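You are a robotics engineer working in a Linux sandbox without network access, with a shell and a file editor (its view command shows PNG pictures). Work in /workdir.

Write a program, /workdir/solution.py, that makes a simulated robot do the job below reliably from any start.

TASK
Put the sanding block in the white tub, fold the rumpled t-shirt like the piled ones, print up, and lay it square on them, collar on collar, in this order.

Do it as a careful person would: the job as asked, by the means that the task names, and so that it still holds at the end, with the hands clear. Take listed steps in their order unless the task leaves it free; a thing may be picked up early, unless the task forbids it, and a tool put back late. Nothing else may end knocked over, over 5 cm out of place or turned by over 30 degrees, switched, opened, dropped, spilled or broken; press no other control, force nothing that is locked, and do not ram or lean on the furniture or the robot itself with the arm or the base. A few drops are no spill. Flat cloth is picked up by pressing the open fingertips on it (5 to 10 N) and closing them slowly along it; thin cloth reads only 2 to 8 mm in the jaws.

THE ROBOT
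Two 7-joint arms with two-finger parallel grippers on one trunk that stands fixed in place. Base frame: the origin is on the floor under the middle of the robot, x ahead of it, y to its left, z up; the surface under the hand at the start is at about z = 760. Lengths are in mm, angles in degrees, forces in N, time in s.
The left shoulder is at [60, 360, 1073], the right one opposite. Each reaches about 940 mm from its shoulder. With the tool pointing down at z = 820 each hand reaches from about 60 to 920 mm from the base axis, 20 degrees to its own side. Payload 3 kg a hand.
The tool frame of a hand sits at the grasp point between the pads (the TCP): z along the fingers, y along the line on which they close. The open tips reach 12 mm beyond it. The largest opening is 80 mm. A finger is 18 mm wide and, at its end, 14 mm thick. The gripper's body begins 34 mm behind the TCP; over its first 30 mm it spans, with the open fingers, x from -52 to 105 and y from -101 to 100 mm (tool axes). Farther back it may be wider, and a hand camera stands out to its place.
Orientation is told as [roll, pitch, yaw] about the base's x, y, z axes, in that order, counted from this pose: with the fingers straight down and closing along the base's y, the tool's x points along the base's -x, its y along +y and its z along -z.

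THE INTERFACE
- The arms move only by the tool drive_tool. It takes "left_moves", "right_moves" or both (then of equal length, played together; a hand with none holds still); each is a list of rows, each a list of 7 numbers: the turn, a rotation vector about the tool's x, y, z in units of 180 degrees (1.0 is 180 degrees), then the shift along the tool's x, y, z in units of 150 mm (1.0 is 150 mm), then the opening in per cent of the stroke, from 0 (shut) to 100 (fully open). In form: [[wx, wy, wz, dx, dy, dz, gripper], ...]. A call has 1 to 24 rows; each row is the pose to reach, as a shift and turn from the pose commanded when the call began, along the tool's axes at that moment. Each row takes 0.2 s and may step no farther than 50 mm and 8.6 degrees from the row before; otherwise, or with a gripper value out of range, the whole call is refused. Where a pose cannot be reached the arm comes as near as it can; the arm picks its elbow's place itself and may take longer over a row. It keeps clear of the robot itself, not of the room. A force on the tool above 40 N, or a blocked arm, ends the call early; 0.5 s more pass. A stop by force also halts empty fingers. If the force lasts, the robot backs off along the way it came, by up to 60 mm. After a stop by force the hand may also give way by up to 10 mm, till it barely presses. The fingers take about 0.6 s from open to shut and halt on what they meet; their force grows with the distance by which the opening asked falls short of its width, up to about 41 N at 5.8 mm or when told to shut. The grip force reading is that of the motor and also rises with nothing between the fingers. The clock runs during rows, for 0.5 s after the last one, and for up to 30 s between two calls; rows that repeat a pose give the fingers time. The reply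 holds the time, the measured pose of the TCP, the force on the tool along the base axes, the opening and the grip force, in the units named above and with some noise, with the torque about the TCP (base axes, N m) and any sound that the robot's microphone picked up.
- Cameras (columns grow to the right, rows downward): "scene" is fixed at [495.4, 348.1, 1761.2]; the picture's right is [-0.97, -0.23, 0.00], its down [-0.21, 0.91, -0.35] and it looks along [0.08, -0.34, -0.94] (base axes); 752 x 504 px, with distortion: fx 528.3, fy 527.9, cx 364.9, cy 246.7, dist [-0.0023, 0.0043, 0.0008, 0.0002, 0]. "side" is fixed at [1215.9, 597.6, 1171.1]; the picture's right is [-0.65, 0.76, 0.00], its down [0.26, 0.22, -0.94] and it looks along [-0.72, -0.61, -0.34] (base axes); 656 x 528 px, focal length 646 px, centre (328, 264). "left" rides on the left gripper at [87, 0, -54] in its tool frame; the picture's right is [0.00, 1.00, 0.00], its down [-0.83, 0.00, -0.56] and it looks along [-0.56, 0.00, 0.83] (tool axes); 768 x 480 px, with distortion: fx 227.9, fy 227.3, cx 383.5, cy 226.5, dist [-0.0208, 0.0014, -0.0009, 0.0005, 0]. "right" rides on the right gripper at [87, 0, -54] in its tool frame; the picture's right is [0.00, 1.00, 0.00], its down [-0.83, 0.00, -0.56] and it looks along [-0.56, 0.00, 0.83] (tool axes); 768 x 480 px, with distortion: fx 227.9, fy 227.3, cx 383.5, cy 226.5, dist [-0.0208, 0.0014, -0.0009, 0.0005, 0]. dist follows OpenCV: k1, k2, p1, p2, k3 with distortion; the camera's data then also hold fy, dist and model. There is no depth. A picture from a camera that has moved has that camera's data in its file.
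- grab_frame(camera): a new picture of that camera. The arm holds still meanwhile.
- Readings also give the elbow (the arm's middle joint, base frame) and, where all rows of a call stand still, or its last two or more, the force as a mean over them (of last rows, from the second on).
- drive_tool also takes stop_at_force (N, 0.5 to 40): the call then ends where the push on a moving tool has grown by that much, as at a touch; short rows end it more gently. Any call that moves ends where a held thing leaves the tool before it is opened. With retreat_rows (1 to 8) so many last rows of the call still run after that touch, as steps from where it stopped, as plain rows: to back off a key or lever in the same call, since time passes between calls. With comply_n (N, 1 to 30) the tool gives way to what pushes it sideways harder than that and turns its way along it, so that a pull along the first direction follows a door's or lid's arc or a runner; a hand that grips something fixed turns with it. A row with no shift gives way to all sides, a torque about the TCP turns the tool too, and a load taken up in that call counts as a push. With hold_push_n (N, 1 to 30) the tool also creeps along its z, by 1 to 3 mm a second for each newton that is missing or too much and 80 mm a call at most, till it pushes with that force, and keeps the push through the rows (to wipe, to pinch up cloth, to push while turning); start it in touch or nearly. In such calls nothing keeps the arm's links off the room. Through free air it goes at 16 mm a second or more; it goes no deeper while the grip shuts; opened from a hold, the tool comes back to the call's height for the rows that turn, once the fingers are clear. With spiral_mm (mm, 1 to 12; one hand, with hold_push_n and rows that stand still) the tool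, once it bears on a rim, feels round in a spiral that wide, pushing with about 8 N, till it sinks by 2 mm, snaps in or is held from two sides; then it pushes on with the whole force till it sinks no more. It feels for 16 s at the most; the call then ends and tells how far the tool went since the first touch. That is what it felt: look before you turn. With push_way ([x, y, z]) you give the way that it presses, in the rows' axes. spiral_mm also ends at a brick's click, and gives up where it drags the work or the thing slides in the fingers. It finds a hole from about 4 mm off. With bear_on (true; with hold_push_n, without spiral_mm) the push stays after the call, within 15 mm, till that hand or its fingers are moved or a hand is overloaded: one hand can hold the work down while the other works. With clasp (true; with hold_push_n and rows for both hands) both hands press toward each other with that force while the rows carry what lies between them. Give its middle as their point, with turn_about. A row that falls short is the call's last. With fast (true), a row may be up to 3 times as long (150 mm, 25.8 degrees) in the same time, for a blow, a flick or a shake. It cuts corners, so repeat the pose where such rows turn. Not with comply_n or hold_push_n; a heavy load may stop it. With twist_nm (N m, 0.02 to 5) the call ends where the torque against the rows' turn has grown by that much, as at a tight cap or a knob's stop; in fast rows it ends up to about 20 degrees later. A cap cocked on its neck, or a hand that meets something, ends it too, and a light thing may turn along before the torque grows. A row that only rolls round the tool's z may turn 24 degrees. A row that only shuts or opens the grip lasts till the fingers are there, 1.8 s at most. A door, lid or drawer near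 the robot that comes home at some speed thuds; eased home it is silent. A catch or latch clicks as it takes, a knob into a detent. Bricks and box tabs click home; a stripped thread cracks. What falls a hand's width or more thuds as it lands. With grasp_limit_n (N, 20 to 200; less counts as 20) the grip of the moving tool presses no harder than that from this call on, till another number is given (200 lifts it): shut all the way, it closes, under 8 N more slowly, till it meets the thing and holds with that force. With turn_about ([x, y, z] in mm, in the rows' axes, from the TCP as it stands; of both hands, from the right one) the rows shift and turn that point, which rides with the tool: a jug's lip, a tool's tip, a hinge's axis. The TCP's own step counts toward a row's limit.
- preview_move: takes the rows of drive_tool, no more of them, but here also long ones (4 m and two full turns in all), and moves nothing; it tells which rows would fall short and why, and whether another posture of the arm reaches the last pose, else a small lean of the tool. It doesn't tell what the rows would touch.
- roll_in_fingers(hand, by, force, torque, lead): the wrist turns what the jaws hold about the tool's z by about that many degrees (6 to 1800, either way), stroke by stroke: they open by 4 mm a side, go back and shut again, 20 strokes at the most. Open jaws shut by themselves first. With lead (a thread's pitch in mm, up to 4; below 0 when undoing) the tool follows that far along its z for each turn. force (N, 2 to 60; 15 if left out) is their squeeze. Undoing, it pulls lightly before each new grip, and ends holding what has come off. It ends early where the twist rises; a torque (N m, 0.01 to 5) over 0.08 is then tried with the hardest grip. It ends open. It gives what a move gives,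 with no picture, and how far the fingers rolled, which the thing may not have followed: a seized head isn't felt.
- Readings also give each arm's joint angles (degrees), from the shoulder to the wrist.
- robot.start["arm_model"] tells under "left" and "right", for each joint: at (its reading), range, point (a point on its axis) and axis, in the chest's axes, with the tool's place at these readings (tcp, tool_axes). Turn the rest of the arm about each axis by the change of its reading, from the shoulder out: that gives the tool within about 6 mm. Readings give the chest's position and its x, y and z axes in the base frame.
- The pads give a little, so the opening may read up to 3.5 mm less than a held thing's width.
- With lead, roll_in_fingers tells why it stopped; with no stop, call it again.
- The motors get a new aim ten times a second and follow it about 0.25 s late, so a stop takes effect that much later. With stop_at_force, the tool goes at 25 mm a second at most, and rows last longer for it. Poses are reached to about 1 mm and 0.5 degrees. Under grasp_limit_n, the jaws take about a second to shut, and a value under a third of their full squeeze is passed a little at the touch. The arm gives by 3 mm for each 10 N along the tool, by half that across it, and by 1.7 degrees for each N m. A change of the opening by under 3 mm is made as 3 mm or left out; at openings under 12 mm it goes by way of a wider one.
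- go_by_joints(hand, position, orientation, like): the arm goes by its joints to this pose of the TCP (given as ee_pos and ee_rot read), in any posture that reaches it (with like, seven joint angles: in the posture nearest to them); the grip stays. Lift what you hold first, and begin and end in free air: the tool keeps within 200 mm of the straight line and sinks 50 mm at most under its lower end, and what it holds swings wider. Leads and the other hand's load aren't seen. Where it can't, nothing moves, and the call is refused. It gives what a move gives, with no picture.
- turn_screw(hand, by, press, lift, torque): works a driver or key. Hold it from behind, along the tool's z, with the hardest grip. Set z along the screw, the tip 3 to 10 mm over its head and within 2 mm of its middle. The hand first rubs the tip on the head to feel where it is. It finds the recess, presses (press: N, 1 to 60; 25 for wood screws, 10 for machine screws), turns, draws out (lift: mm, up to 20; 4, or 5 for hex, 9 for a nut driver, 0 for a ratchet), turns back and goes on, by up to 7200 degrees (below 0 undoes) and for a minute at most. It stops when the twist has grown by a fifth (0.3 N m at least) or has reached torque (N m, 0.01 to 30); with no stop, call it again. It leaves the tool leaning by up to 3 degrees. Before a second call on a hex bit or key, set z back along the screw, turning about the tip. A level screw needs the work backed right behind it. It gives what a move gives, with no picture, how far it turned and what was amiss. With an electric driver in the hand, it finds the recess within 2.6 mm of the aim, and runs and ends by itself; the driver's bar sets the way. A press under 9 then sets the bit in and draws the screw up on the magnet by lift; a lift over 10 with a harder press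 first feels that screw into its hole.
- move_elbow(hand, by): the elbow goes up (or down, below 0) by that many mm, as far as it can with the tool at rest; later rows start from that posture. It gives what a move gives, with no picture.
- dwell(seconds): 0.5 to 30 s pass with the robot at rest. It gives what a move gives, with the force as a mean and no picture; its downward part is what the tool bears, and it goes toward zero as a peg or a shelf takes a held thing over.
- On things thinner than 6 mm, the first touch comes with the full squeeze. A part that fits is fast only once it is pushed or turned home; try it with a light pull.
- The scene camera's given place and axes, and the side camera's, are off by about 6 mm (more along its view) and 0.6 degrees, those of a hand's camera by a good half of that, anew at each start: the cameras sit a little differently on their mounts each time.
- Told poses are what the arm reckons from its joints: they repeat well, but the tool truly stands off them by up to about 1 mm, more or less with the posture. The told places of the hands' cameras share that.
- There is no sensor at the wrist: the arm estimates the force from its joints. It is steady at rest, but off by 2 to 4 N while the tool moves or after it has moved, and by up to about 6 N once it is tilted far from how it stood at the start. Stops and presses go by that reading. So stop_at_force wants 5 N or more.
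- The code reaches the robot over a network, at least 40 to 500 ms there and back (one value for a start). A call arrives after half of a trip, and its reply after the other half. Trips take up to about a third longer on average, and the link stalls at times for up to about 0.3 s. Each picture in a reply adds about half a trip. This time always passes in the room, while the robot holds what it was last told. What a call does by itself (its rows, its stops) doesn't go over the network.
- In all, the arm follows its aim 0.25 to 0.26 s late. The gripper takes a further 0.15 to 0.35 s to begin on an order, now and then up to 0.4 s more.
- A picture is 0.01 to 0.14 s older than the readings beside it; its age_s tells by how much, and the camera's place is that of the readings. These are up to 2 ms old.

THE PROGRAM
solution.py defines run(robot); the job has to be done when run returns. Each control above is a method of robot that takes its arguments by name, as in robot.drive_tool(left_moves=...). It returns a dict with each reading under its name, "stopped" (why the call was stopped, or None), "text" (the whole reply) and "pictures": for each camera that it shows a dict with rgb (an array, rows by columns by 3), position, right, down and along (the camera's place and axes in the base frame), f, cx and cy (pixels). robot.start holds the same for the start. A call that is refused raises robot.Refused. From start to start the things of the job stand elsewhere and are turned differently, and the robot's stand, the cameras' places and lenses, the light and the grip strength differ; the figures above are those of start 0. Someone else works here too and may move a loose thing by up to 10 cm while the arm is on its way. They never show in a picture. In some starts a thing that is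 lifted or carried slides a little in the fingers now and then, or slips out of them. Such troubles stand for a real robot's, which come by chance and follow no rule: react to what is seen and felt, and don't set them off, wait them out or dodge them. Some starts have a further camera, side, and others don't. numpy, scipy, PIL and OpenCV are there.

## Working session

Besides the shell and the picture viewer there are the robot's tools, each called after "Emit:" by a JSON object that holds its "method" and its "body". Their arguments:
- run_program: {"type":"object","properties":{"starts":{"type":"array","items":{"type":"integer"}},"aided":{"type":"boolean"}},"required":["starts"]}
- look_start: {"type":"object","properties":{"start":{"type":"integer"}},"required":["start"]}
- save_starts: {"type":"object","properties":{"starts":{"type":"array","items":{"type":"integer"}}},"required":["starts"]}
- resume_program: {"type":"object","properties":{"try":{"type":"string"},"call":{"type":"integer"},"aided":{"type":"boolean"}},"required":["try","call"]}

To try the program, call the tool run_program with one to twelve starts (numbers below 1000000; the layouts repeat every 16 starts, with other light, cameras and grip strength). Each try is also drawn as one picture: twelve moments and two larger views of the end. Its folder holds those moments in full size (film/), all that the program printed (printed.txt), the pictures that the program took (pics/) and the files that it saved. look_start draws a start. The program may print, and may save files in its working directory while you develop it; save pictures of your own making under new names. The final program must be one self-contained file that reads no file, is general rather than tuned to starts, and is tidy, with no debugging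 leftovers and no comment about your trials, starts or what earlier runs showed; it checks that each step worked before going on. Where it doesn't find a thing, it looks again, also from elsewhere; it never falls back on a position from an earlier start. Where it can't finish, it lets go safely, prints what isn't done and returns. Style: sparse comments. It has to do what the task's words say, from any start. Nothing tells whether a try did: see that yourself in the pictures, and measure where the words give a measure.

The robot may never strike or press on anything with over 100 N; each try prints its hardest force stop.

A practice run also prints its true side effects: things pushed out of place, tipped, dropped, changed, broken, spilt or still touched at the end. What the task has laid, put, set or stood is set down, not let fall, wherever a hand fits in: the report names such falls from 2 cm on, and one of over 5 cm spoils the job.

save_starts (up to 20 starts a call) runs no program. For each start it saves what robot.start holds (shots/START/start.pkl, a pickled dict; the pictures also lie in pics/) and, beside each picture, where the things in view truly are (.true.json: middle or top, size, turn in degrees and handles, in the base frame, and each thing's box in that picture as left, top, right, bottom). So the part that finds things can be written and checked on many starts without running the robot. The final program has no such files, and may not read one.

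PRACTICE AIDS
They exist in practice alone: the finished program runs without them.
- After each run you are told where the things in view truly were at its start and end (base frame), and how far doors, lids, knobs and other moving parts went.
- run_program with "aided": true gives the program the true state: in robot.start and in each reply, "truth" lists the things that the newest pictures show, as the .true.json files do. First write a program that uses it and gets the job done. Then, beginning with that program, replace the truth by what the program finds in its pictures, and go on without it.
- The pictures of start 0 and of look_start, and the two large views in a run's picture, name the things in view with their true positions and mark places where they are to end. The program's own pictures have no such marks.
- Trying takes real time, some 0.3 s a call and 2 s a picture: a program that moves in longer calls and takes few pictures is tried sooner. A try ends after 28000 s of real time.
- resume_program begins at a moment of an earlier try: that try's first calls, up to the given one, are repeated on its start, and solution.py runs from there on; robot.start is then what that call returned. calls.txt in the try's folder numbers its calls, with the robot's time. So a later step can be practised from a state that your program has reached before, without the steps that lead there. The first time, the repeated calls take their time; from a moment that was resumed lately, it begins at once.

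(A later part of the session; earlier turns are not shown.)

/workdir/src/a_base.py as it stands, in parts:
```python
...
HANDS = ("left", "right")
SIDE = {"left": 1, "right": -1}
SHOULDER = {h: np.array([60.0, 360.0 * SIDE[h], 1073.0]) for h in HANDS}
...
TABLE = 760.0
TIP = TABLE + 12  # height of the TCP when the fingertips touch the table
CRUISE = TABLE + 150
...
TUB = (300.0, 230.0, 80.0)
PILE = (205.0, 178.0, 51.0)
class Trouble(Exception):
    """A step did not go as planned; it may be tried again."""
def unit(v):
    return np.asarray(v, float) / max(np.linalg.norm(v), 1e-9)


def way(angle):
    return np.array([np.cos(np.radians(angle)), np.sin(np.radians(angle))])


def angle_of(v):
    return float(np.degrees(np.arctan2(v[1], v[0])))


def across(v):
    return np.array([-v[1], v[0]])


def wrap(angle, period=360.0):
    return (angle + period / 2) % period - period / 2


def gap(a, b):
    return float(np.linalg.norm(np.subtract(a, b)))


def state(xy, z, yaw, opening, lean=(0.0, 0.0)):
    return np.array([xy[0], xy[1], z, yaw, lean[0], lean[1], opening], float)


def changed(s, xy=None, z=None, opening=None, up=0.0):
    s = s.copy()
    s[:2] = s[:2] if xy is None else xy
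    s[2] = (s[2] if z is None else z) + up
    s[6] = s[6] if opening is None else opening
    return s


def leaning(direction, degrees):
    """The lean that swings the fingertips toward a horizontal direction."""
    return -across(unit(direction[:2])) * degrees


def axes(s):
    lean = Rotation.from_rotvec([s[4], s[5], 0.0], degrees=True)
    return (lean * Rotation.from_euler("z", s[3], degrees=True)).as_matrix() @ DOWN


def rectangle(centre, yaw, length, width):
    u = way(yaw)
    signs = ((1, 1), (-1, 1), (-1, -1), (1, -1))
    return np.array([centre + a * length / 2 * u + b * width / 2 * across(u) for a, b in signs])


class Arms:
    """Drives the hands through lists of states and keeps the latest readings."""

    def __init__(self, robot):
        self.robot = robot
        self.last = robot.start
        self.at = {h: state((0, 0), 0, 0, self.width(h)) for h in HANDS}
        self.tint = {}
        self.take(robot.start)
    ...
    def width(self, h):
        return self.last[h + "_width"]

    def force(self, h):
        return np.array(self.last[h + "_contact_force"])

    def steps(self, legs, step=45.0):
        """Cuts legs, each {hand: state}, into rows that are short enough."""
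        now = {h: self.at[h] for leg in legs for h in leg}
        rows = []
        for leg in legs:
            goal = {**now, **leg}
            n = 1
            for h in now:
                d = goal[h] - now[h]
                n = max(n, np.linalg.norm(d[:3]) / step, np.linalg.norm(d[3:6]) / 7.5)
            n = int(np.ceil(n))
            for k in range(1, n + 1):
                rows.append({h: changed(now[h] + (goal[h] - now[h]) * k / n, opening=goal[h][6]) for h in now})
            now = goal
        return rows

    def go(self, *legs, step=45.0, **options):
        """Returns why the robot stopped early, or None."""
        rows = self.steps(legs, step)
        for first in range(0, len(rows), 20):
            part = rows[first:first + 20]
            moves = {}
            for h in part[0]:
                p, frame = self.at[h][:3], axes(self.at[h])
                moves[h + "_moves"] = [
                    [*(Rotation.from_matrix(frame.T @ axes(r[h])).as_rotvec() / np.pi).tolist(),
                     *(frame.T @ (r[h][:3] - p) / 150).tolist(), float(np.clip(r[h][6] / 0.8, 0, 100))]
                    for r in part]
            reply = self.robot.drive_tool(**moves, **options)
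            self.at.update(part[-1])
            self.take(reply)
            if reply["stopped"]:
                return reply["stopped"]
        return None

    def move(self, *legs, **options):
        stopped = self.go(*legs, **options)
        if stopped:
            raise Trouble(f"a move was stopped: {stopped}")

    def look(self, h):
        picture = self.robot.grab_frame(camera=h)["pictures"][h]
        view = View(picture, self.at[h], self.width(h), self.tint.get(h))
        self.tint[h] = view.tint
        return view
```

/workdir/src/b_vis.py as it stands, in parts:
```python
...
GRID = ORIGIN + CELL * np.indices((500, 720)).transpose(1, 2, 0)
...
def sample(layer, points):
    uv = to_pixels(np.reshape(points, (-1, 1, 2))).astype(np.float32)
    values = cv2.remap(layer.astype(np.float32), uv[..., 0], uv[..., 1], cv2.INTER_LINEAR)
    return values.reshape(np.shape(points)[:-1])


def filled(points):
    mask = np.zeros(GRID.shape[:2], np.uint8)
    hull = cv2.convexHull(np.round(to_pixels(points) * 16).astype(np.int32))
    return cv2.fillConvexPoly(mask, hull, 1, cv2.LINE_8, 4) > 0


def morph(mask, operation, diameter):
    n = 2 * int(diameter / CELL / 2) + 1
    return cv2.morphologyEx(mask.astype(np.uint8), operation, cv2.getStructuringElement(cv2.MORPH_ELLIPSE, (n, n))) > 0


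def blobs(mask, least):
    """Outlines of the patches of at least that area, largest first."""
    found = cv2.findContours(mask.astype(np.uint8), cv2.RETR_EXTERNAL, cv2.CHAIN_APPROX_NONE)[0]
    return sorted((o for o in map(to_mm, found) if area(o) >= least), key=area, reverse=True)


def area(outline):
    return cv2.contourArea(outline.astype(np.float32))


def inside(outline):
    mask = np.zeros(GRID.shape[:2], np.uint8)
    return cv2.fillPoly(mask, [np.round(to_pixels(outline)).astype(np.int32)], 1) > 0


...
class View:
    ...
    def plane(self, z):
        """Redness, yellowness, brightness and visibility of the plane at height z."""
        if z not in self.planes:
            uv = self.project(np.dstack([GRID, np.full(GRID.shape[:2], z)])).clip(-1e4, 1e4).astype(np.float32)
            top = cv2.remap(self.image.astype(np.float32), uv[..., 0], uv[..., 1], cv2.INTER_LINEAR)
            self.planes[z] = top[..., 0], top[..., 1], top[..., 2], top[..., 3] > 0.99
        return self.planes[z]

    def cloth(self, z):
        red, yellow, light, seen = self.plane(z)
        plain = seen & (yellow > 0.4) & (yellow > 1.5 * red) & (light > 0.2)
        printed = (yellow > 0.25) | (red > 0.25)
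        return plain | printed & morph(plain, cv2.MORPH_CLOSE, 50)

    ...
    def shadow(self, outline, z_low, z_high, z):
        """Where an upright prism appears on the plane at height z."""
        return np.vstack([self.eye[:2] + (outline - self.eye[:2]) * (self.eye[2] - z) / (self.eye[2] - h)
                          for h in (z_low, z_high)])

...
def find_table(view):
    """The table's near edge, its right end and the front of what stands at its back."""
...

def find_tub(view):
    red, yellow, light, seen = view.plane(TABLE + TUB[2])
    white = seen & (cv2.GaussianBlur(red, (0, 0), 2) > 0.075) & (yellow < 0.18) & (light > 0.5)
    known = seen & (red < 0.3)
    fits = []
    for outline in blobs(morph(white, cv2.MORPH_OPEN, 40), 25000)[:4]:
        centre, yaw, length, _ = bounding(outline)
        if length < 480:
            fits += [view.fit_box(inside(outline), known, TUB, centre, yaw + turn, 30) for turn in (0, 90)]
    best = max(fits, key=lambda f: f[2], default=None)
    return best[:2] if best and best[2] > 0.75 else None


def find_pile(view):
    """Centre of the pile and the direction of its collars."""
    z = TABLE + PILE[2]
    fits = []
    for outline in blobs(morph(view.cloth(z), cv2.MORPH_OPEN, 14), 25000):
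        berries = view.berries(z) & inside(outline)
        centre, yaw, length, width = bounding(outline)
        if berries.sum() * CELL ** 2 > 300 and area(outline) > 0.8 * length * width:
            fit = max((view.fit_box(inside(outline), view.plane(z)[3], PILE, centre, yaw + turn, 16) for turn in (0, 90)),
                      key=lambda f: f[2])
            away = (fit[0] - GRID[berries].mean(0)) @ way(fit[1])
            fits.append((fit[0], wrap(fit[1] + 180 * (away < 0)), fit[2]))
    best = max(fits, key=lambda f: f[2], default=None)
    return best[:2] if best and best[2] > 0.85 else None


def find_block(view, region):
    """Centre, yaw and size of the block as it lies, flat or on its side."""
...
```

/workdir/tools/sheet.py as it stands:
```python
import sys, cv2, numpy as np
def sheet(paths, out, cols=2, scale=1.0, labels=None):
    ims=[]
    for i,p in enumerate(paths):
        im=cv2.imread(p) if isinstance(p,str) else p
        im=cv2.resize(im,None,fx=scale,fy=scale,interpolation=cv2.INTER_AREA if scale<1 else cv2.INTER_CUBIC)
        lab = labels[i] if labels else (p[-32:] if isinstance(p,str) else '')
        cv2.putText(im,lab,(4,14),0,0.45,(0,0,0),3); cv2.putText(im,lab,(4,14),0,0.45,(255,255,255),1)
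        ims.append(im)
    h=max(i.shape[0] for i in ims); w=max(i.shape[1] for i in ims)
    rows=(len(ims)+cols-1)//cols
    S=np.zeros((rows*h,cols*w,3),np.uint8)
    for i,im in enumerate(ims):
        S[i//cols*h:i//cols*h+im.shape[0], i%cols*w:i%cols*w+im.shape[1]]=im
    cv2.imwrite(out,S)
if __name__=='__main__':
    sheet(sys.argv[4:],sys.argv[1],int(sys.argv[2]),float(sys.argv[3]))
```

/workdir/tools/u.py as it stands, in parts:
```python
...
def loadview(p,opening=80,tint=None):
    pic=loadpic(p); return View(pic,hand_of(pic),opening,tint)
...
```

```bash
cd /workdir; python3 - <<'E'
s=open('src/b_vis.py').read()
s=s.replace("def find_tub(view):","def find_tub(view, region):")
s=s.replace("white = seen & (cv2","white = seen & region & (cv2")
s=s.replace("def find_pile(view):","def find_pile(view, region):")
s=s.replace("blobs(morph(view.cloth(z), cv2.MORPH_OPEN, 14), 25000)","blobs(morph(view.cloth(z) & region, cv2.MORPH_OPEN, 14), 25000)")
s+='''

def find_shirt(view, region, z=TABLE + 5):
    """Outline of the shirt, or None unless all of it is in view."""
    found = blobs(morph(view.cloth(z) & region, cv2.MORPH_OPEN, 4), 12000)
    if not found or sample(~view.plane(z)[3], found[0]).mean() > 0.01:
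        return None
    return found[0]


def farthest_pair(outline):
    hull = cv2.convexHull(outline.astype(np.float32))[:, 0].astype(float)
    spans = np.linalg.norm(hull[:, None] - hull, axis=2)
    return hull[list(np.unravel_index(spans.argmax(), spans.shape))]


def grip_point(outline, tip, depth):
    """A point that far inside the cloth from a tip, and the direction in which the tip points."""
    near = GRID[inside(outline) & (np.linalg.norm(GRID - tip, axis=2) < 2 * depth + 6)]
    out = unit(tip - near.mean(0))
    return tip - depth * out, out


def fit_line(points):
    vx, vy, x, y = cv2.fitLine(points.astype(np.float32), cv2.DIST_HUBER, 0, 0.01, 0.01)[:, 0].astype(float)
    return np.array([x, y]), np.array([vx, vy])


def crossing(a, b):
    (p, u), (q, v) = a, b
    return p + u * ((q - p) @ across(v)) / (u @ across(v))


def even(outline, spacing=3.0):
    """The outline at even steps, counter-clockwise."""
    ring = np.vstack([outline, outline[:1]])
    if cv2.contourArea(outline.astype(np.float32), True) < 0:
        ring = ring[::-1]
    run = np.r_[0, np.cumsum(np.linalg.norm(np.diff(ring, axis=0), axis=1))]
    at = np.arange(0, run[-1], spacing)
    return np.stack([np.interp(at, run, ring[:, k]) for k in (0, 1)], 1)


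def find_hem(view, outline):
    """The corners of the hem: the ends of a straight, stitched edge with square ends."""
    ring = even(outline)
    n = len(ring)
    light = np.log(view.plane(TABLE + 5)[2] + 0.05)
    before, after = ring - np.roll(ring, 10, 0), np.roll(ring, -10, 0) - ring
    bend = wrap(np.degrees(np.arctan2(after[:, 1], after[:, 0]) - np.arctan2(before[:, 1], before[:, 0])))
    peaks = [i for i in range(n) if bend[i] > 30 and bend[i] >= bend[np.arange(i - 6, i + 7) % n].max()]
    best = None
    for i, j in itertools.permutations(peaks, 2):
        a, b = ring[i], ring[j]
        count = (j - i) % n
        if not 225 < gap(a, b) < 335 or count * 3 > 1.3 * gap(a, b):
            continue
        edge = ring[(i + np.arange(count)) % n]
        inward = across(unit(b - a))
        bow = np.abs((edge - a) @ inward).max()
        slant = [abs(wrap(angle_of(ring[k % n] - c) - angle_of(inward))) for k, c in ((i - 28, a), (j + 28, b))]
        profile = np.array([np.median(sample(light, edge[6:-6] + inward * d)) for d in range(5, 28, 2)])
        stitch = np.median(profile) - profile[1:7].min()
        cost = bow / 12 + sum(slant) / 35 + abs(gap(a, b) - 303) / 35 - min(stitch, 0.1) / 0.05
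        if best is None or cost < best[0]:
            best = cost, a, b, inward, (bow, slant, gap(a, b), stitch)
    return best
'''
open('src/b_vis.py','w').write(s)
E
cat > src/c_plan.py <<'E'


# Planning. The robot keeps clear only of its own arms, so every path is checked here.

GRIPPER = (((-33, 33), (-102, 102), (-130, -34)),  # body
           ((-53, 108), (-30, 30), (-100, -34)),  # camera and plug
           ((-55, 55), (-55, 55), (-300, -130)))  # wrist


def skin(box, spacing=22):
    ticks = [np.linspace(lo, hi, 2 + int((hi - lo) / spacing)) for lo, hi in box]
    points = np.array(list(itertools.product(*ticks)))
    return points[(points[:, :, None] == np.array(box)).any((1, 2))]


SKIN = np.vstack([skin(box) for box in GRIPPER])


def distance_to_box(points, box):
    low, high = np.array(box, float).T
    out = np.maximum(low - points, points - high)
    return (np.linalg.norm(np.maximum(out, 0), axis=1) + np.minimum(out.max(1), 0)).min()


def between_hands(a, b):
    if gap(a[:2], b[:2]) > 330:
        return 100.0
    points = (a[:3] + SKIN @ axes(a).T - b[:3]) @ axes(b)
    return min(distance_to_box(points, box) for box in GRIPPER)


def in_reach(h, s):
    z = axes(s)[:, 2]
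    wrist = s[:3] - 207 * z - SHOULDER[h]
    twist = SIDE[h] * (s[3] - angle_of(wrist))
    return gap(wrist, 88 * unit(wrist - (wrist @ z) * z)) < 700 and -192 < twist < 106


def reaching(h, s, level=False):
    """The state with the least lean that brings it in reach; level keeps both tips at one height."""
    out = s[:2] - SHOULDER[h][:2]
    if level:
        out = way(s[3]) * np.sign(way(s[3]) @ out)
    for degrees in range(0, 50, 2):
        leant = s.copy()
        leant[4:6] += leaning(out, degrees)
        if in_reach(h, leant):
            return leant
    return None


def yaws(h, wanted, slack=0, step=15):
    """Yaws that the wrist may take, with how far each is from closing the wanted way."""
    turns = [wrap(wanted, 180) + half + d for half in (-360, -180, 0, 180, 360) for d in range(-slack, slack + 1, step)]
    return [(yaw, abs(wrap(yaw - wanted, 180))) for yaw in turns if -250 < SIDE[h] * yaw < 130]


class Room:
    """Where the table, the tub and the pile are."""

    def __init__(self, table, tub, pile):
        self.near, self.right, self.back = table
        self.tub, self.pile = tub, pile

    def solids(self, hollow):
        x, y = TUB[0] / 2, TUB[1] / 2
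        high = (0, TABLE + TUB[2])
        walls = [((-x, x), (-y, -y + 6), high), ((-x, x), (y - 6, y), high), ((-x, -x + 6), (-y, y), high), ((x - 6, x), (-y, y), high)]
        yield from ((*self.tub, box) for box in (walls if hollow else [((-x, x), (-y, y), high)]))
        yield *self.pile, ((-110, 115), (-98, 98), (0, TABLE + PILE[2]))
        yield np.zeros(2), 0, ((self.back - 45, 2000), (-2000, self.right + 510), (0, TABLE + 255))
        yield np.zeros(2), 0, ((-1000, 2000), (-2000, self.right - 25), (0, 3000))

    def clearance(self, s, hollow=False):
        points = s[:3] + SKIN @ axes(s).T
        least = points[:, 2].min() - TABLE
        for centre, yaw, box in self.solids(hollow):
            flat = (points[:, :2] - centre) @ np.array([way(yaw), across(way(yaw))]).T
            least = min(least, distance_to_box(np.column_stack([flat, points[:, 2]]), box))
        return least

    def risk(self, legs, hollow=False):
        """Zero for a path with room to spare, infinite for one that cannot be taken."""
        if any(s is None or not in_reach(h, s) for leg in legs for h, s in leg.items()):
            return np.inf
        least = 100.0
        for row in cut(legs[0], legs, 40):
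            least = min([least] + [self.clearance(s, hollow) for s in row.values()])
            if len(row) == 2:
                least = min(least, between_hands(*row.values()))
            if least < 4:
                return np.inf
        return 3 * max(0.0, 20 - least)

    def safest(self, options, hollow=False):
        """The best of (cost, legs) pairs, counting the risk."""
        best, lowest = None, np.inf
        for cost, legs in sorted(options, key=lambda o: o[0]):
            if cost >= lowest:
                break
            if all(s is not None for leg in legs for s in leg.values()):
                cost += max(np.linalg.norm(s[4:6]) for leg in legs for s in leg.values())
                cost += self.risk(legs, hollow) if cost < lowest else 0
                if cost < lowest:
                    best, lowest = legs, cost
        return best

    def top(self):
        """The part of the table on which the shirt can lie, with a margin over the edge."""
        x, y = GRID[..., 0], GRID[..., 1]
        return (x > self.near - 90) & (x < self.back + 20) & (y > self.right - 20) & (y < self.pile[0][1] + 200)
E
python3 - <<'E'
s=open('/workdir/src/a_base.py').read()
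a=s.index('    def steps(self'); b=s.index('    def go(self')
s=s[:a]+s[b:]
s=s.replace("rows = self.steps(legs, step)","rows = cut(self.at, legs, step)")
s=s.replace('''class Arms:''','''def cut(start, legs, step):
    """Cuts legs, each {hand: state}, into rows that are short enough."""
    now = {h: start[h] for leg in legs for h in leg}
    rows = []
    for leg in legs:
        goal = {**now, **leg}
        n = 1
        for h in now:
            d = goal[h] - now[h]
            n = max(n, int(np.ceil(max(np.linalg.norm(d[:3]) / step, np.linalg.norm(d[3:6]) / 7.5))))
        for k in range(1, n + 1):
            rows.append({h: changed(now[h] + (goal[h] - now[h]) * k / n, opening=goal[h][6]) for h in now})
        now = goal
    return rows


class Arms:''')
open('/workdir/src/a_base.py','w').write(s)
E
cat > src/d_job.py <<'E'


class Job:
    def __init__(self, robot):
        self.arms = Arms(robot)
        self.room = None

    def note(self, *words):  #DEV
        a = self.arms  #DEV
        print("[%.0f]" % a.last["time"], *[np.round(w, 1) if isinstance(w, (float, np.ndarray)) else w for w in words], flush=True)  #DEV

    def status(self, tag):  #DEV
        a = self.arms  #DEV
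        self.note(tag, *["%s %s f%s w%.1f" % (h[0], np.round(a.at[h][:6]).astype(int).tolist(), np.round(a.force(h)).astype(int).tolist(), a.width(h)) for h in HANDS if a.at[h][6] < 79])  #DEV

    # Moving about

    def parked(self, h):
        return state((300, 380 * SIDE[h]), TABLE + 320, 0, 80)

    def travel(self, goals):
        """Takes empty hands to their goals over everything on the table; a hand without a goal stands back."""
        goals = {h: goals.get(h, self.parked(h)) for h in HANDS}
        now = self.arms.at
        moving = [h for h in HANDS if np.abs(goals[h] - now[h]).max() > 5]
        if not moving:
            return
        lift = {h: changed(now[h], z=max(now[h][2], CRUISE)) for h in HANDS}
        over = {h: changed(goals[h], z=max(goals[h][2], CRUISE)) for h in HANDS}
        apart = lambda at: {h: changed(s, xy=s[:2] + [0, 70 * SIDE[h]]) for h, s in at.items()}
        for route in ([], [apart(lift)], [apart(over)], [apart(lift), apart(over)], [{h: self.parked(h) for h in HANDS}, apart(over)]):
            rows = cut(lift, route + [over], 40)
            ends = min(between_hands(*lift.values()), between_hands(*over.values()), 25) - 1
            if min(between_hands(*row.values()) for row in rows) > ends:
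                break
        legs = [lift] if any(now[h][2] < CRUISE - 5 for h in HANDS) else []
        self.arms.move(*legs, *route, over, goals)

    def overhead(self, xy, height=360, h=None):
        """A view of a place from above."""
        h = h or ("left" if xy[1] > 60 else "right")
        for tilt in (20, 12, 4, -4):
            s = state((xy[0] + 40 - 7 * (20 - tilt), xy[1]), TABLE + height, 0, 80, leaning((-1, 0), tilt))
            if in_reach(h, s):
                break
        self.travel({h: s})
        return self.arms.look(h)

    def survey(self):
        for x, height in ((480, 520), (540, 440), (430, 580)):
            self.arms.move({h: state((x, 215 * SIDE[h]), TABLE + height, 0, 80, leaning((-1, 0), 17)) for h in HANDS})
            views = {h: self.arms.look(h) for h in HANDS}
            table = find_table(views["right"])
            if table:
                region = (GRID[..., 0] > table[0]) & (GRID[..., 0] < table[2] + 100) & (GRID[..., 1] > table[1] + 450)
                tub, pile = find_tub(views["left"], region), find_pile(views["left"], region)
                self.note("survey", table, tub, pile)  #DEV
                if tub and pile:
                    self.room = Room(table, tub, pile)
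                    return views
        raise Trouble("the table, the tub and the pile were not all found")

    def pinch(self, goals):
        """Pinches the cloth under hands that hover over their goals; returns those that hold none."""
        self.arms.move({h: changed(s, up=8) for h, s in goals.items()}, step=25)
        still = {h: self.arms.at[h] for h in goals}
        self.arms.go(still, still, still, {h: changed(s, opening=0) for h, s in still.items()}, hold_push_n=7)
        self.status("pinched")  #DEV
        return [h for h in goals if not self.holds(h)]

    def holds(self, h):
        return self.arms.at[h][6] == 0 and self.arms.width(h) > 0.6

    def let_go(self, hands=HANDS, opening=22):
        hands = [h for h in hands if self.arms.at[h][6] < opening]
        if hands:
            self.arms.go({h: changed(self.arms.at[h], opening=opening) for h in hands})
            self.arms.go({h: changed(self.arms.at[h], up=50) for h in hands}, step=20)

    # The sanding block

    def block_path(self, h, block, spots):
        """Pick and place states that keep the block level, for the best of the (place, yaw, height) spots."""
        centre, yaw, size = block
        z = TABLE + size[2] - 11
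        options = []
        for tilt in range(-18, 19, 6):
            for grip_yaw, _ in yaws(h, yaw):
                pick = state(centre, z, grip_yaw, min(80, size[1] + 25), leaning(way(grip_yaw), tilt))
                if self.room.risk([{h: pick}]) < np.inf:
                    for rank, (xy, spot_yaw, rise) in enumerate(spots):
                        place = state(xy, z + rise, spot_yaw, 0, leaning(way(spot_yaw), tilt))
                        cost = abs(tilt) + rank + abs(grip_yaw - spot_yaw) / 30
                        cost += self.room.risk([{h: changed(place, up=100)}, {h: place}], hollow=True) + self.room.risk([{h: pick}])
                        options.append((cost, pick, place))
        best = min(options, key=lambda o: o[0], default=(np.inf,))
        return best[1:] if best[0] < np.inf else None

    def tub_spots(self):
        centre, yaw = self.room.tub
        yaw = wrap(yaw + 90, 180)
        return [(centre + way(yaw) * d, yaw, 4) for d in (24, 16, 10)]

    def relay_spots(self, view):
        """Free places where the right hand can leave the block for the left."""
        taken = morph(view.cloth(TABLE + 5), cv2.MORPH_DILATE, 150)
        room = self.room
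        places = [np.array([x, y]) for x in np.arange(room.near + 100, room.back - 80, 40) for y in np.arange(-260, 60, 40)]
        places = [p for p in places if not sample(taken, p[None])[0] and room.clearance(state(p, TIP, -30, 80)) > 30]
        places.sort(key=lambda p: gap(p, SHOULDER["left"][:2]))
        return [(p, angle_of(p - SHOULDER["left"][:2]), 0) for p in places[:4]]

    def carry_block(self, h, block, spots):
        arms = self.arms
        for _ in range(4):
            path = self.block_path(h, block, spots())
            if path is None:
                raise Trouble("the block is out of reach")
            self.travel({h: changed(path[0], up=75)})
            seen = find_block(arms.look(h), self.room.top())
            self.note("block", block, "close", seen)  #DEV
            if seen is None:
                raise Trouble("the block is no longer where it was")
            moved, block = gap(seen[0], block[0]) > 12 or abs(wrap(seen[1] - block[1], 180)) > 12, seen
            if not moved:
                break
        path = self.block_path(h, block, spots())
        if moved or path is None:
            raise Trouble("the block does not stay in reach")
        pick, place = path
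        if abs(pick[3] - arms.at[h][3]) > 30:
            self.travel({h: changed(pick, up=75)})
        arms.move({h: changed(pick, up=40)}, {h: pick}, step=15)
        arms.go({h: changed(pick, opening=0)})
        self.status("block gripped")  #DEV
        if abs(arms.width(h) - block[2][1] + 2) > 6:
            arms.go({h: changed(arms.at[h], opening=80)})
            raise Trouble("the fingers did not close on the block")
        over = changed(place, z=CRUISE + 10)
        arms.move({h: changed(pick, z=CRUISE + 10, opening=0)}, {h: over}, step=35)
        if place[2] > pick[2]:
            self.room.tub = find_tub(arms.look(h), self.room.top() | (GRID[..., 0] > self.room.back)) or self.room.tub
            self.note("tub close", self.room.tub)  #DEV
            xy, yaw, _ = min(spots(), key=lambda spot: self.room.risk([{h: changed(place, xy=spot[0])}], hollow=True))
            place = changed(place, xy=xy)
        arms.move({h: changed(place, z=CRUISE + 10)}, {h: changed(place, up=24)}, step=25)
        stopped = arms.go({h: changed(place, up=-8)}, stop_at_force=6)
        self.status("block down %s" % stopped)  #DEV
        arms.go({h: changed(arms.at[h], opening=min(80, block[2][1] + 16))})
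        arms.move({h: changed(arms.at[h], z=CRUISE)}, step=30)

    def put_block(self, view):
        room = self.room
        for attempt in range(8):
            block = find_block(view, room.top())
            if block is None:
                view = self.overhead((room.near + 250, room.right + 300 * (1 + attempt % 3)), 420)
                continue
            offset = (block[0] - room.tub[0]) @ np.array([way(room.tub[1]), across(way(room.tub[1]))]).T
            if (np.abs(offset) < np.array(TUB[:2]) / 2 - 20).all():
                return
            try:
                if self.block_path("left", block, self.tub_spots()):
                    self.carry_block("left", block, self.tub_spots)
                    view = self.overhead(room.tub[0] - [110, 0], h="left")
                else:
                    spots = self.relay_spots(view)
                    self.carry_block("right", block, lambda: spots)
                    view = self.arms.look("right")
            except Trouble as trouble:
                print("block:", trouble)
                self.free_hands()
                view = self.overhead(block[0], 420)
        raise Trouble("the sanding block is not in the tub")

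    def free_hands(self):
        self.let_go()

    # Laying the shirt out

    def shirt(self, near=None):
        """An overhead view with the whole shirt in it, and its outline."""
        room = self.room
        middle = np.array([room.near + 220, room.right + 420])
        for xy, height in ((middle if near is None else near, 360), (middle, 480), (middle + [60, 200], 480), (middle - [0, 150], 480)):
            view = self.overhead(xy, height)
            pile = view.shadow(rectangle(*room.pile, PILE[0] + 36, PILE[1] + 30), TABLE + 9, TABLE + PILE[2], TABLE + 5)
            outline = find_shirt(view, room.top() & ~filled(pile))
            if outline is not None:
                return view, outline
        raise Trouble("the shirt is not in sight")

    def pinch_state(self, h, xy, closing, slack, opening, beside=None):
        """The best state for pinching at xy with the fingers closing about that way."""
        options = []
        for yaw, off in yaws(h, closing - 90, slack):
            for extra in (0, 12, -12):
                s = reaching(h, state(xy, TIP, yaw, opening, leaning(way(yaw), extra)), level=True)
                options.append((off / 3 + abs(yaw) / 30, [{h: s, **(beside or {})}]))
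        best = self.room.safest(options)
        if best is None:
            raise Trouble("no way to pinch there")
        return best[0][h]

    def pair(self, middle, z, span, heading, turns):
        """Both hands shut, span apart across the heading, at yaws that many degrees off it."""
        side = across(way(heading)) * span / 2
        leg = {h: reaching(h, state(middle + SIDE[h] * side, z, heading + turns[h], 0)) for h in HANDS}
        if any(s is None for s in leg.values()):
            raise Trouble("the hands cannot reach there together")
        return leg

    def spread_by_tips(self, outline):
        """Lifts the heap by its two farthest tips, pulls them apart and drags it down flat."""
        arms, room = self.arms, self.room
        tips = dict(zip(HANDS, sorted(farthest_pair(outline), key=lambda p: -p[1])))
        grips = {h: grip_point(outline, tips[h], 17) for h in HANDS}
        self.note("tips", tips, grips)  #DEV
        first = self.pinch_state("right", grips["right"][0], angle_of(grips["right"][1]), 90, 42)
        second = self.pinch_state("left", grips["left"][0], angle_of(grips["left"][1]), 90, 42, {"right": first})
        goals = {"left": second, "right": first}
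        self.travel({h: changed(s, up=70) for h, s in goals.items()})
        views = {h: arms.look(h) for h in HANDS}
        if self.pinch(goals):
            raise Trouble("a pinch took no cloth")
        middle = np.array([room.near + 200, room.right + 410])
        turns = {h: 180 * round(arms.at[h][3] / 180) * 0 for h in HANDS}
        span = gap(*tips.values())
        arms.move({h: changed(arms.at[h], up=120) for h in HANDS}, step=30)
        arms.move(self.pair(middle, TABLE + 440, max(span, 290), 0, turns))
        stopped = arms.go(self.pair(middle, TABLE + 440, 540, 0, turns), stop_at_force=7)
        span = gap(arms.at["left"][:2], arms.at["right"][:2])
        self.status("taut %.0f %s" % (span, stopped))  #DEV
        span -= 20
        y = middle[1]
        arms.move(*[self.pair(np.array([room.near + x, y]), TABLE + z, span, 0, turns)
                    for x, z in ((200, 440), (400, 340), (420, 300), (390, 250), (120, 30))], step=35)
        self.status("laid")  #DEV
        self.let_go()

    def hang_by_hem(self, corners, inward):
        """Lifts the shirt by the corners of its hem and drags it down flat, collar toward the robot."""
        arms, room = self.arms, self.room
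        along = unit(corners["left"] - corners["right"])
        heading = angle_of(-across(along))
        points = {h: corners[h] + 14 * inward - 15 * SIDE[h] * along for h in HANDS}
        first = self.pinch_state("right", points["right"], heading + 90, 90, 36)
        second = self.pinch_state("left", points["left"], heading + 90, 90, 36, {"right": first})
        goals = {"left": second, "right": first}
        self.travel({h: changed(s, up=70) for h, s in goals.items()})
        views = {h: arms.look(h) for h in HANDS}
        if self.pinch(goals):
            raise Trouble("a pinch took no cloth")
        turns = {h: goals[h][3] - heading for h in HANDS}
        span = gap(*points.values())
        start = (points["left"] + points["right"]) / 2
        y = room.tub[0][1] - TUB[0] / 2 - 255
        arms.move({h: changed(arms.at[h], up=40) for h in HANDS}, step=20)
        arms.move(self.pair(start - [60, 0], TABLE + 200, span, heading, turns),
                  self.pair(np.array([room.near + 120, y]), TABLE + 480, 272, 0, turns), step=35)
        self.status("hanging")  #DEV
        arms.move(*[self.pair(np.array([room.near + x, y]), TABLE + z, 272, 0, turns)
                    for x, z in ((30, 470), (30, 430), (65, 370), (320, 70), (400, 20))], step=30)
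        self.status("laid")  #DEV
E
cat > tools/mk.sh <<'E'
#!/bin/bash
cd /workdir; cat src/[a-y]_*.py - > solution.py; python3 -m py_compile solution.py
E
tools/mk.sh <<'E'


def run(robot):
    job = Job(robot)
    views = job.survey()
    job.put_block(views["right"])
    room = job.room
    found = blobs(views["right"].cloth(TABLE + 20) & room.top() & (GRID[..., 1] < room.pile[0][1] - 110), 10000)
    view, outline = job.shirt(found[0].mean(0))
    job.spread_by_tips(outline)
    view, outline = job.shirt()
    hem = find_hem(view, outline)
    job.note("hem", hem)
    a, b = sorted(hem[1:3], key=lambda p: -p[1])
    job.hang_by_hem({"left": a, "right": b}, hem[3])
    job.let_go()
    view, outline = job.shirt()
E
cat > /tmp/a.py <<'E'
exec(open('/workdir/tools/u.py').read())
v=loadview('runs/006_start0/pics/024_right.png')
reg=(GRID[...,1]<150)&(GRID[...,0]>270)
o=find_shirt(v,reg); print(area(o)); print(find_hem(v,o))
v=loadview('runs/011_start0/pics/045_right.png')
o=find_shirt(v,reg); print(area(o)); print(find_hem(v,o))
E
python3 /tmp/a.py
```

```text
91042.0
(np.float64(1.3494618948440635), array([ 713.4, -258.6]), array([693.1,  32.9]), array([-1. , -0.1]), (np.float64(15.971086835462565), [7.230913271732561, 7.7059412572144765], 292.20048049082345, np.float32(0.03583935)))
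135446.0
(np.float64(-0.1330846452036234), array([ 773.9, -318.1]), array([783.5, -27.5]), array([-1.,  0.]), (np.float64(5.9174437540126785), [8.937599408534254, 2.0349761297248676], 290.78733577289006, np.float32(0.06443202)))
```

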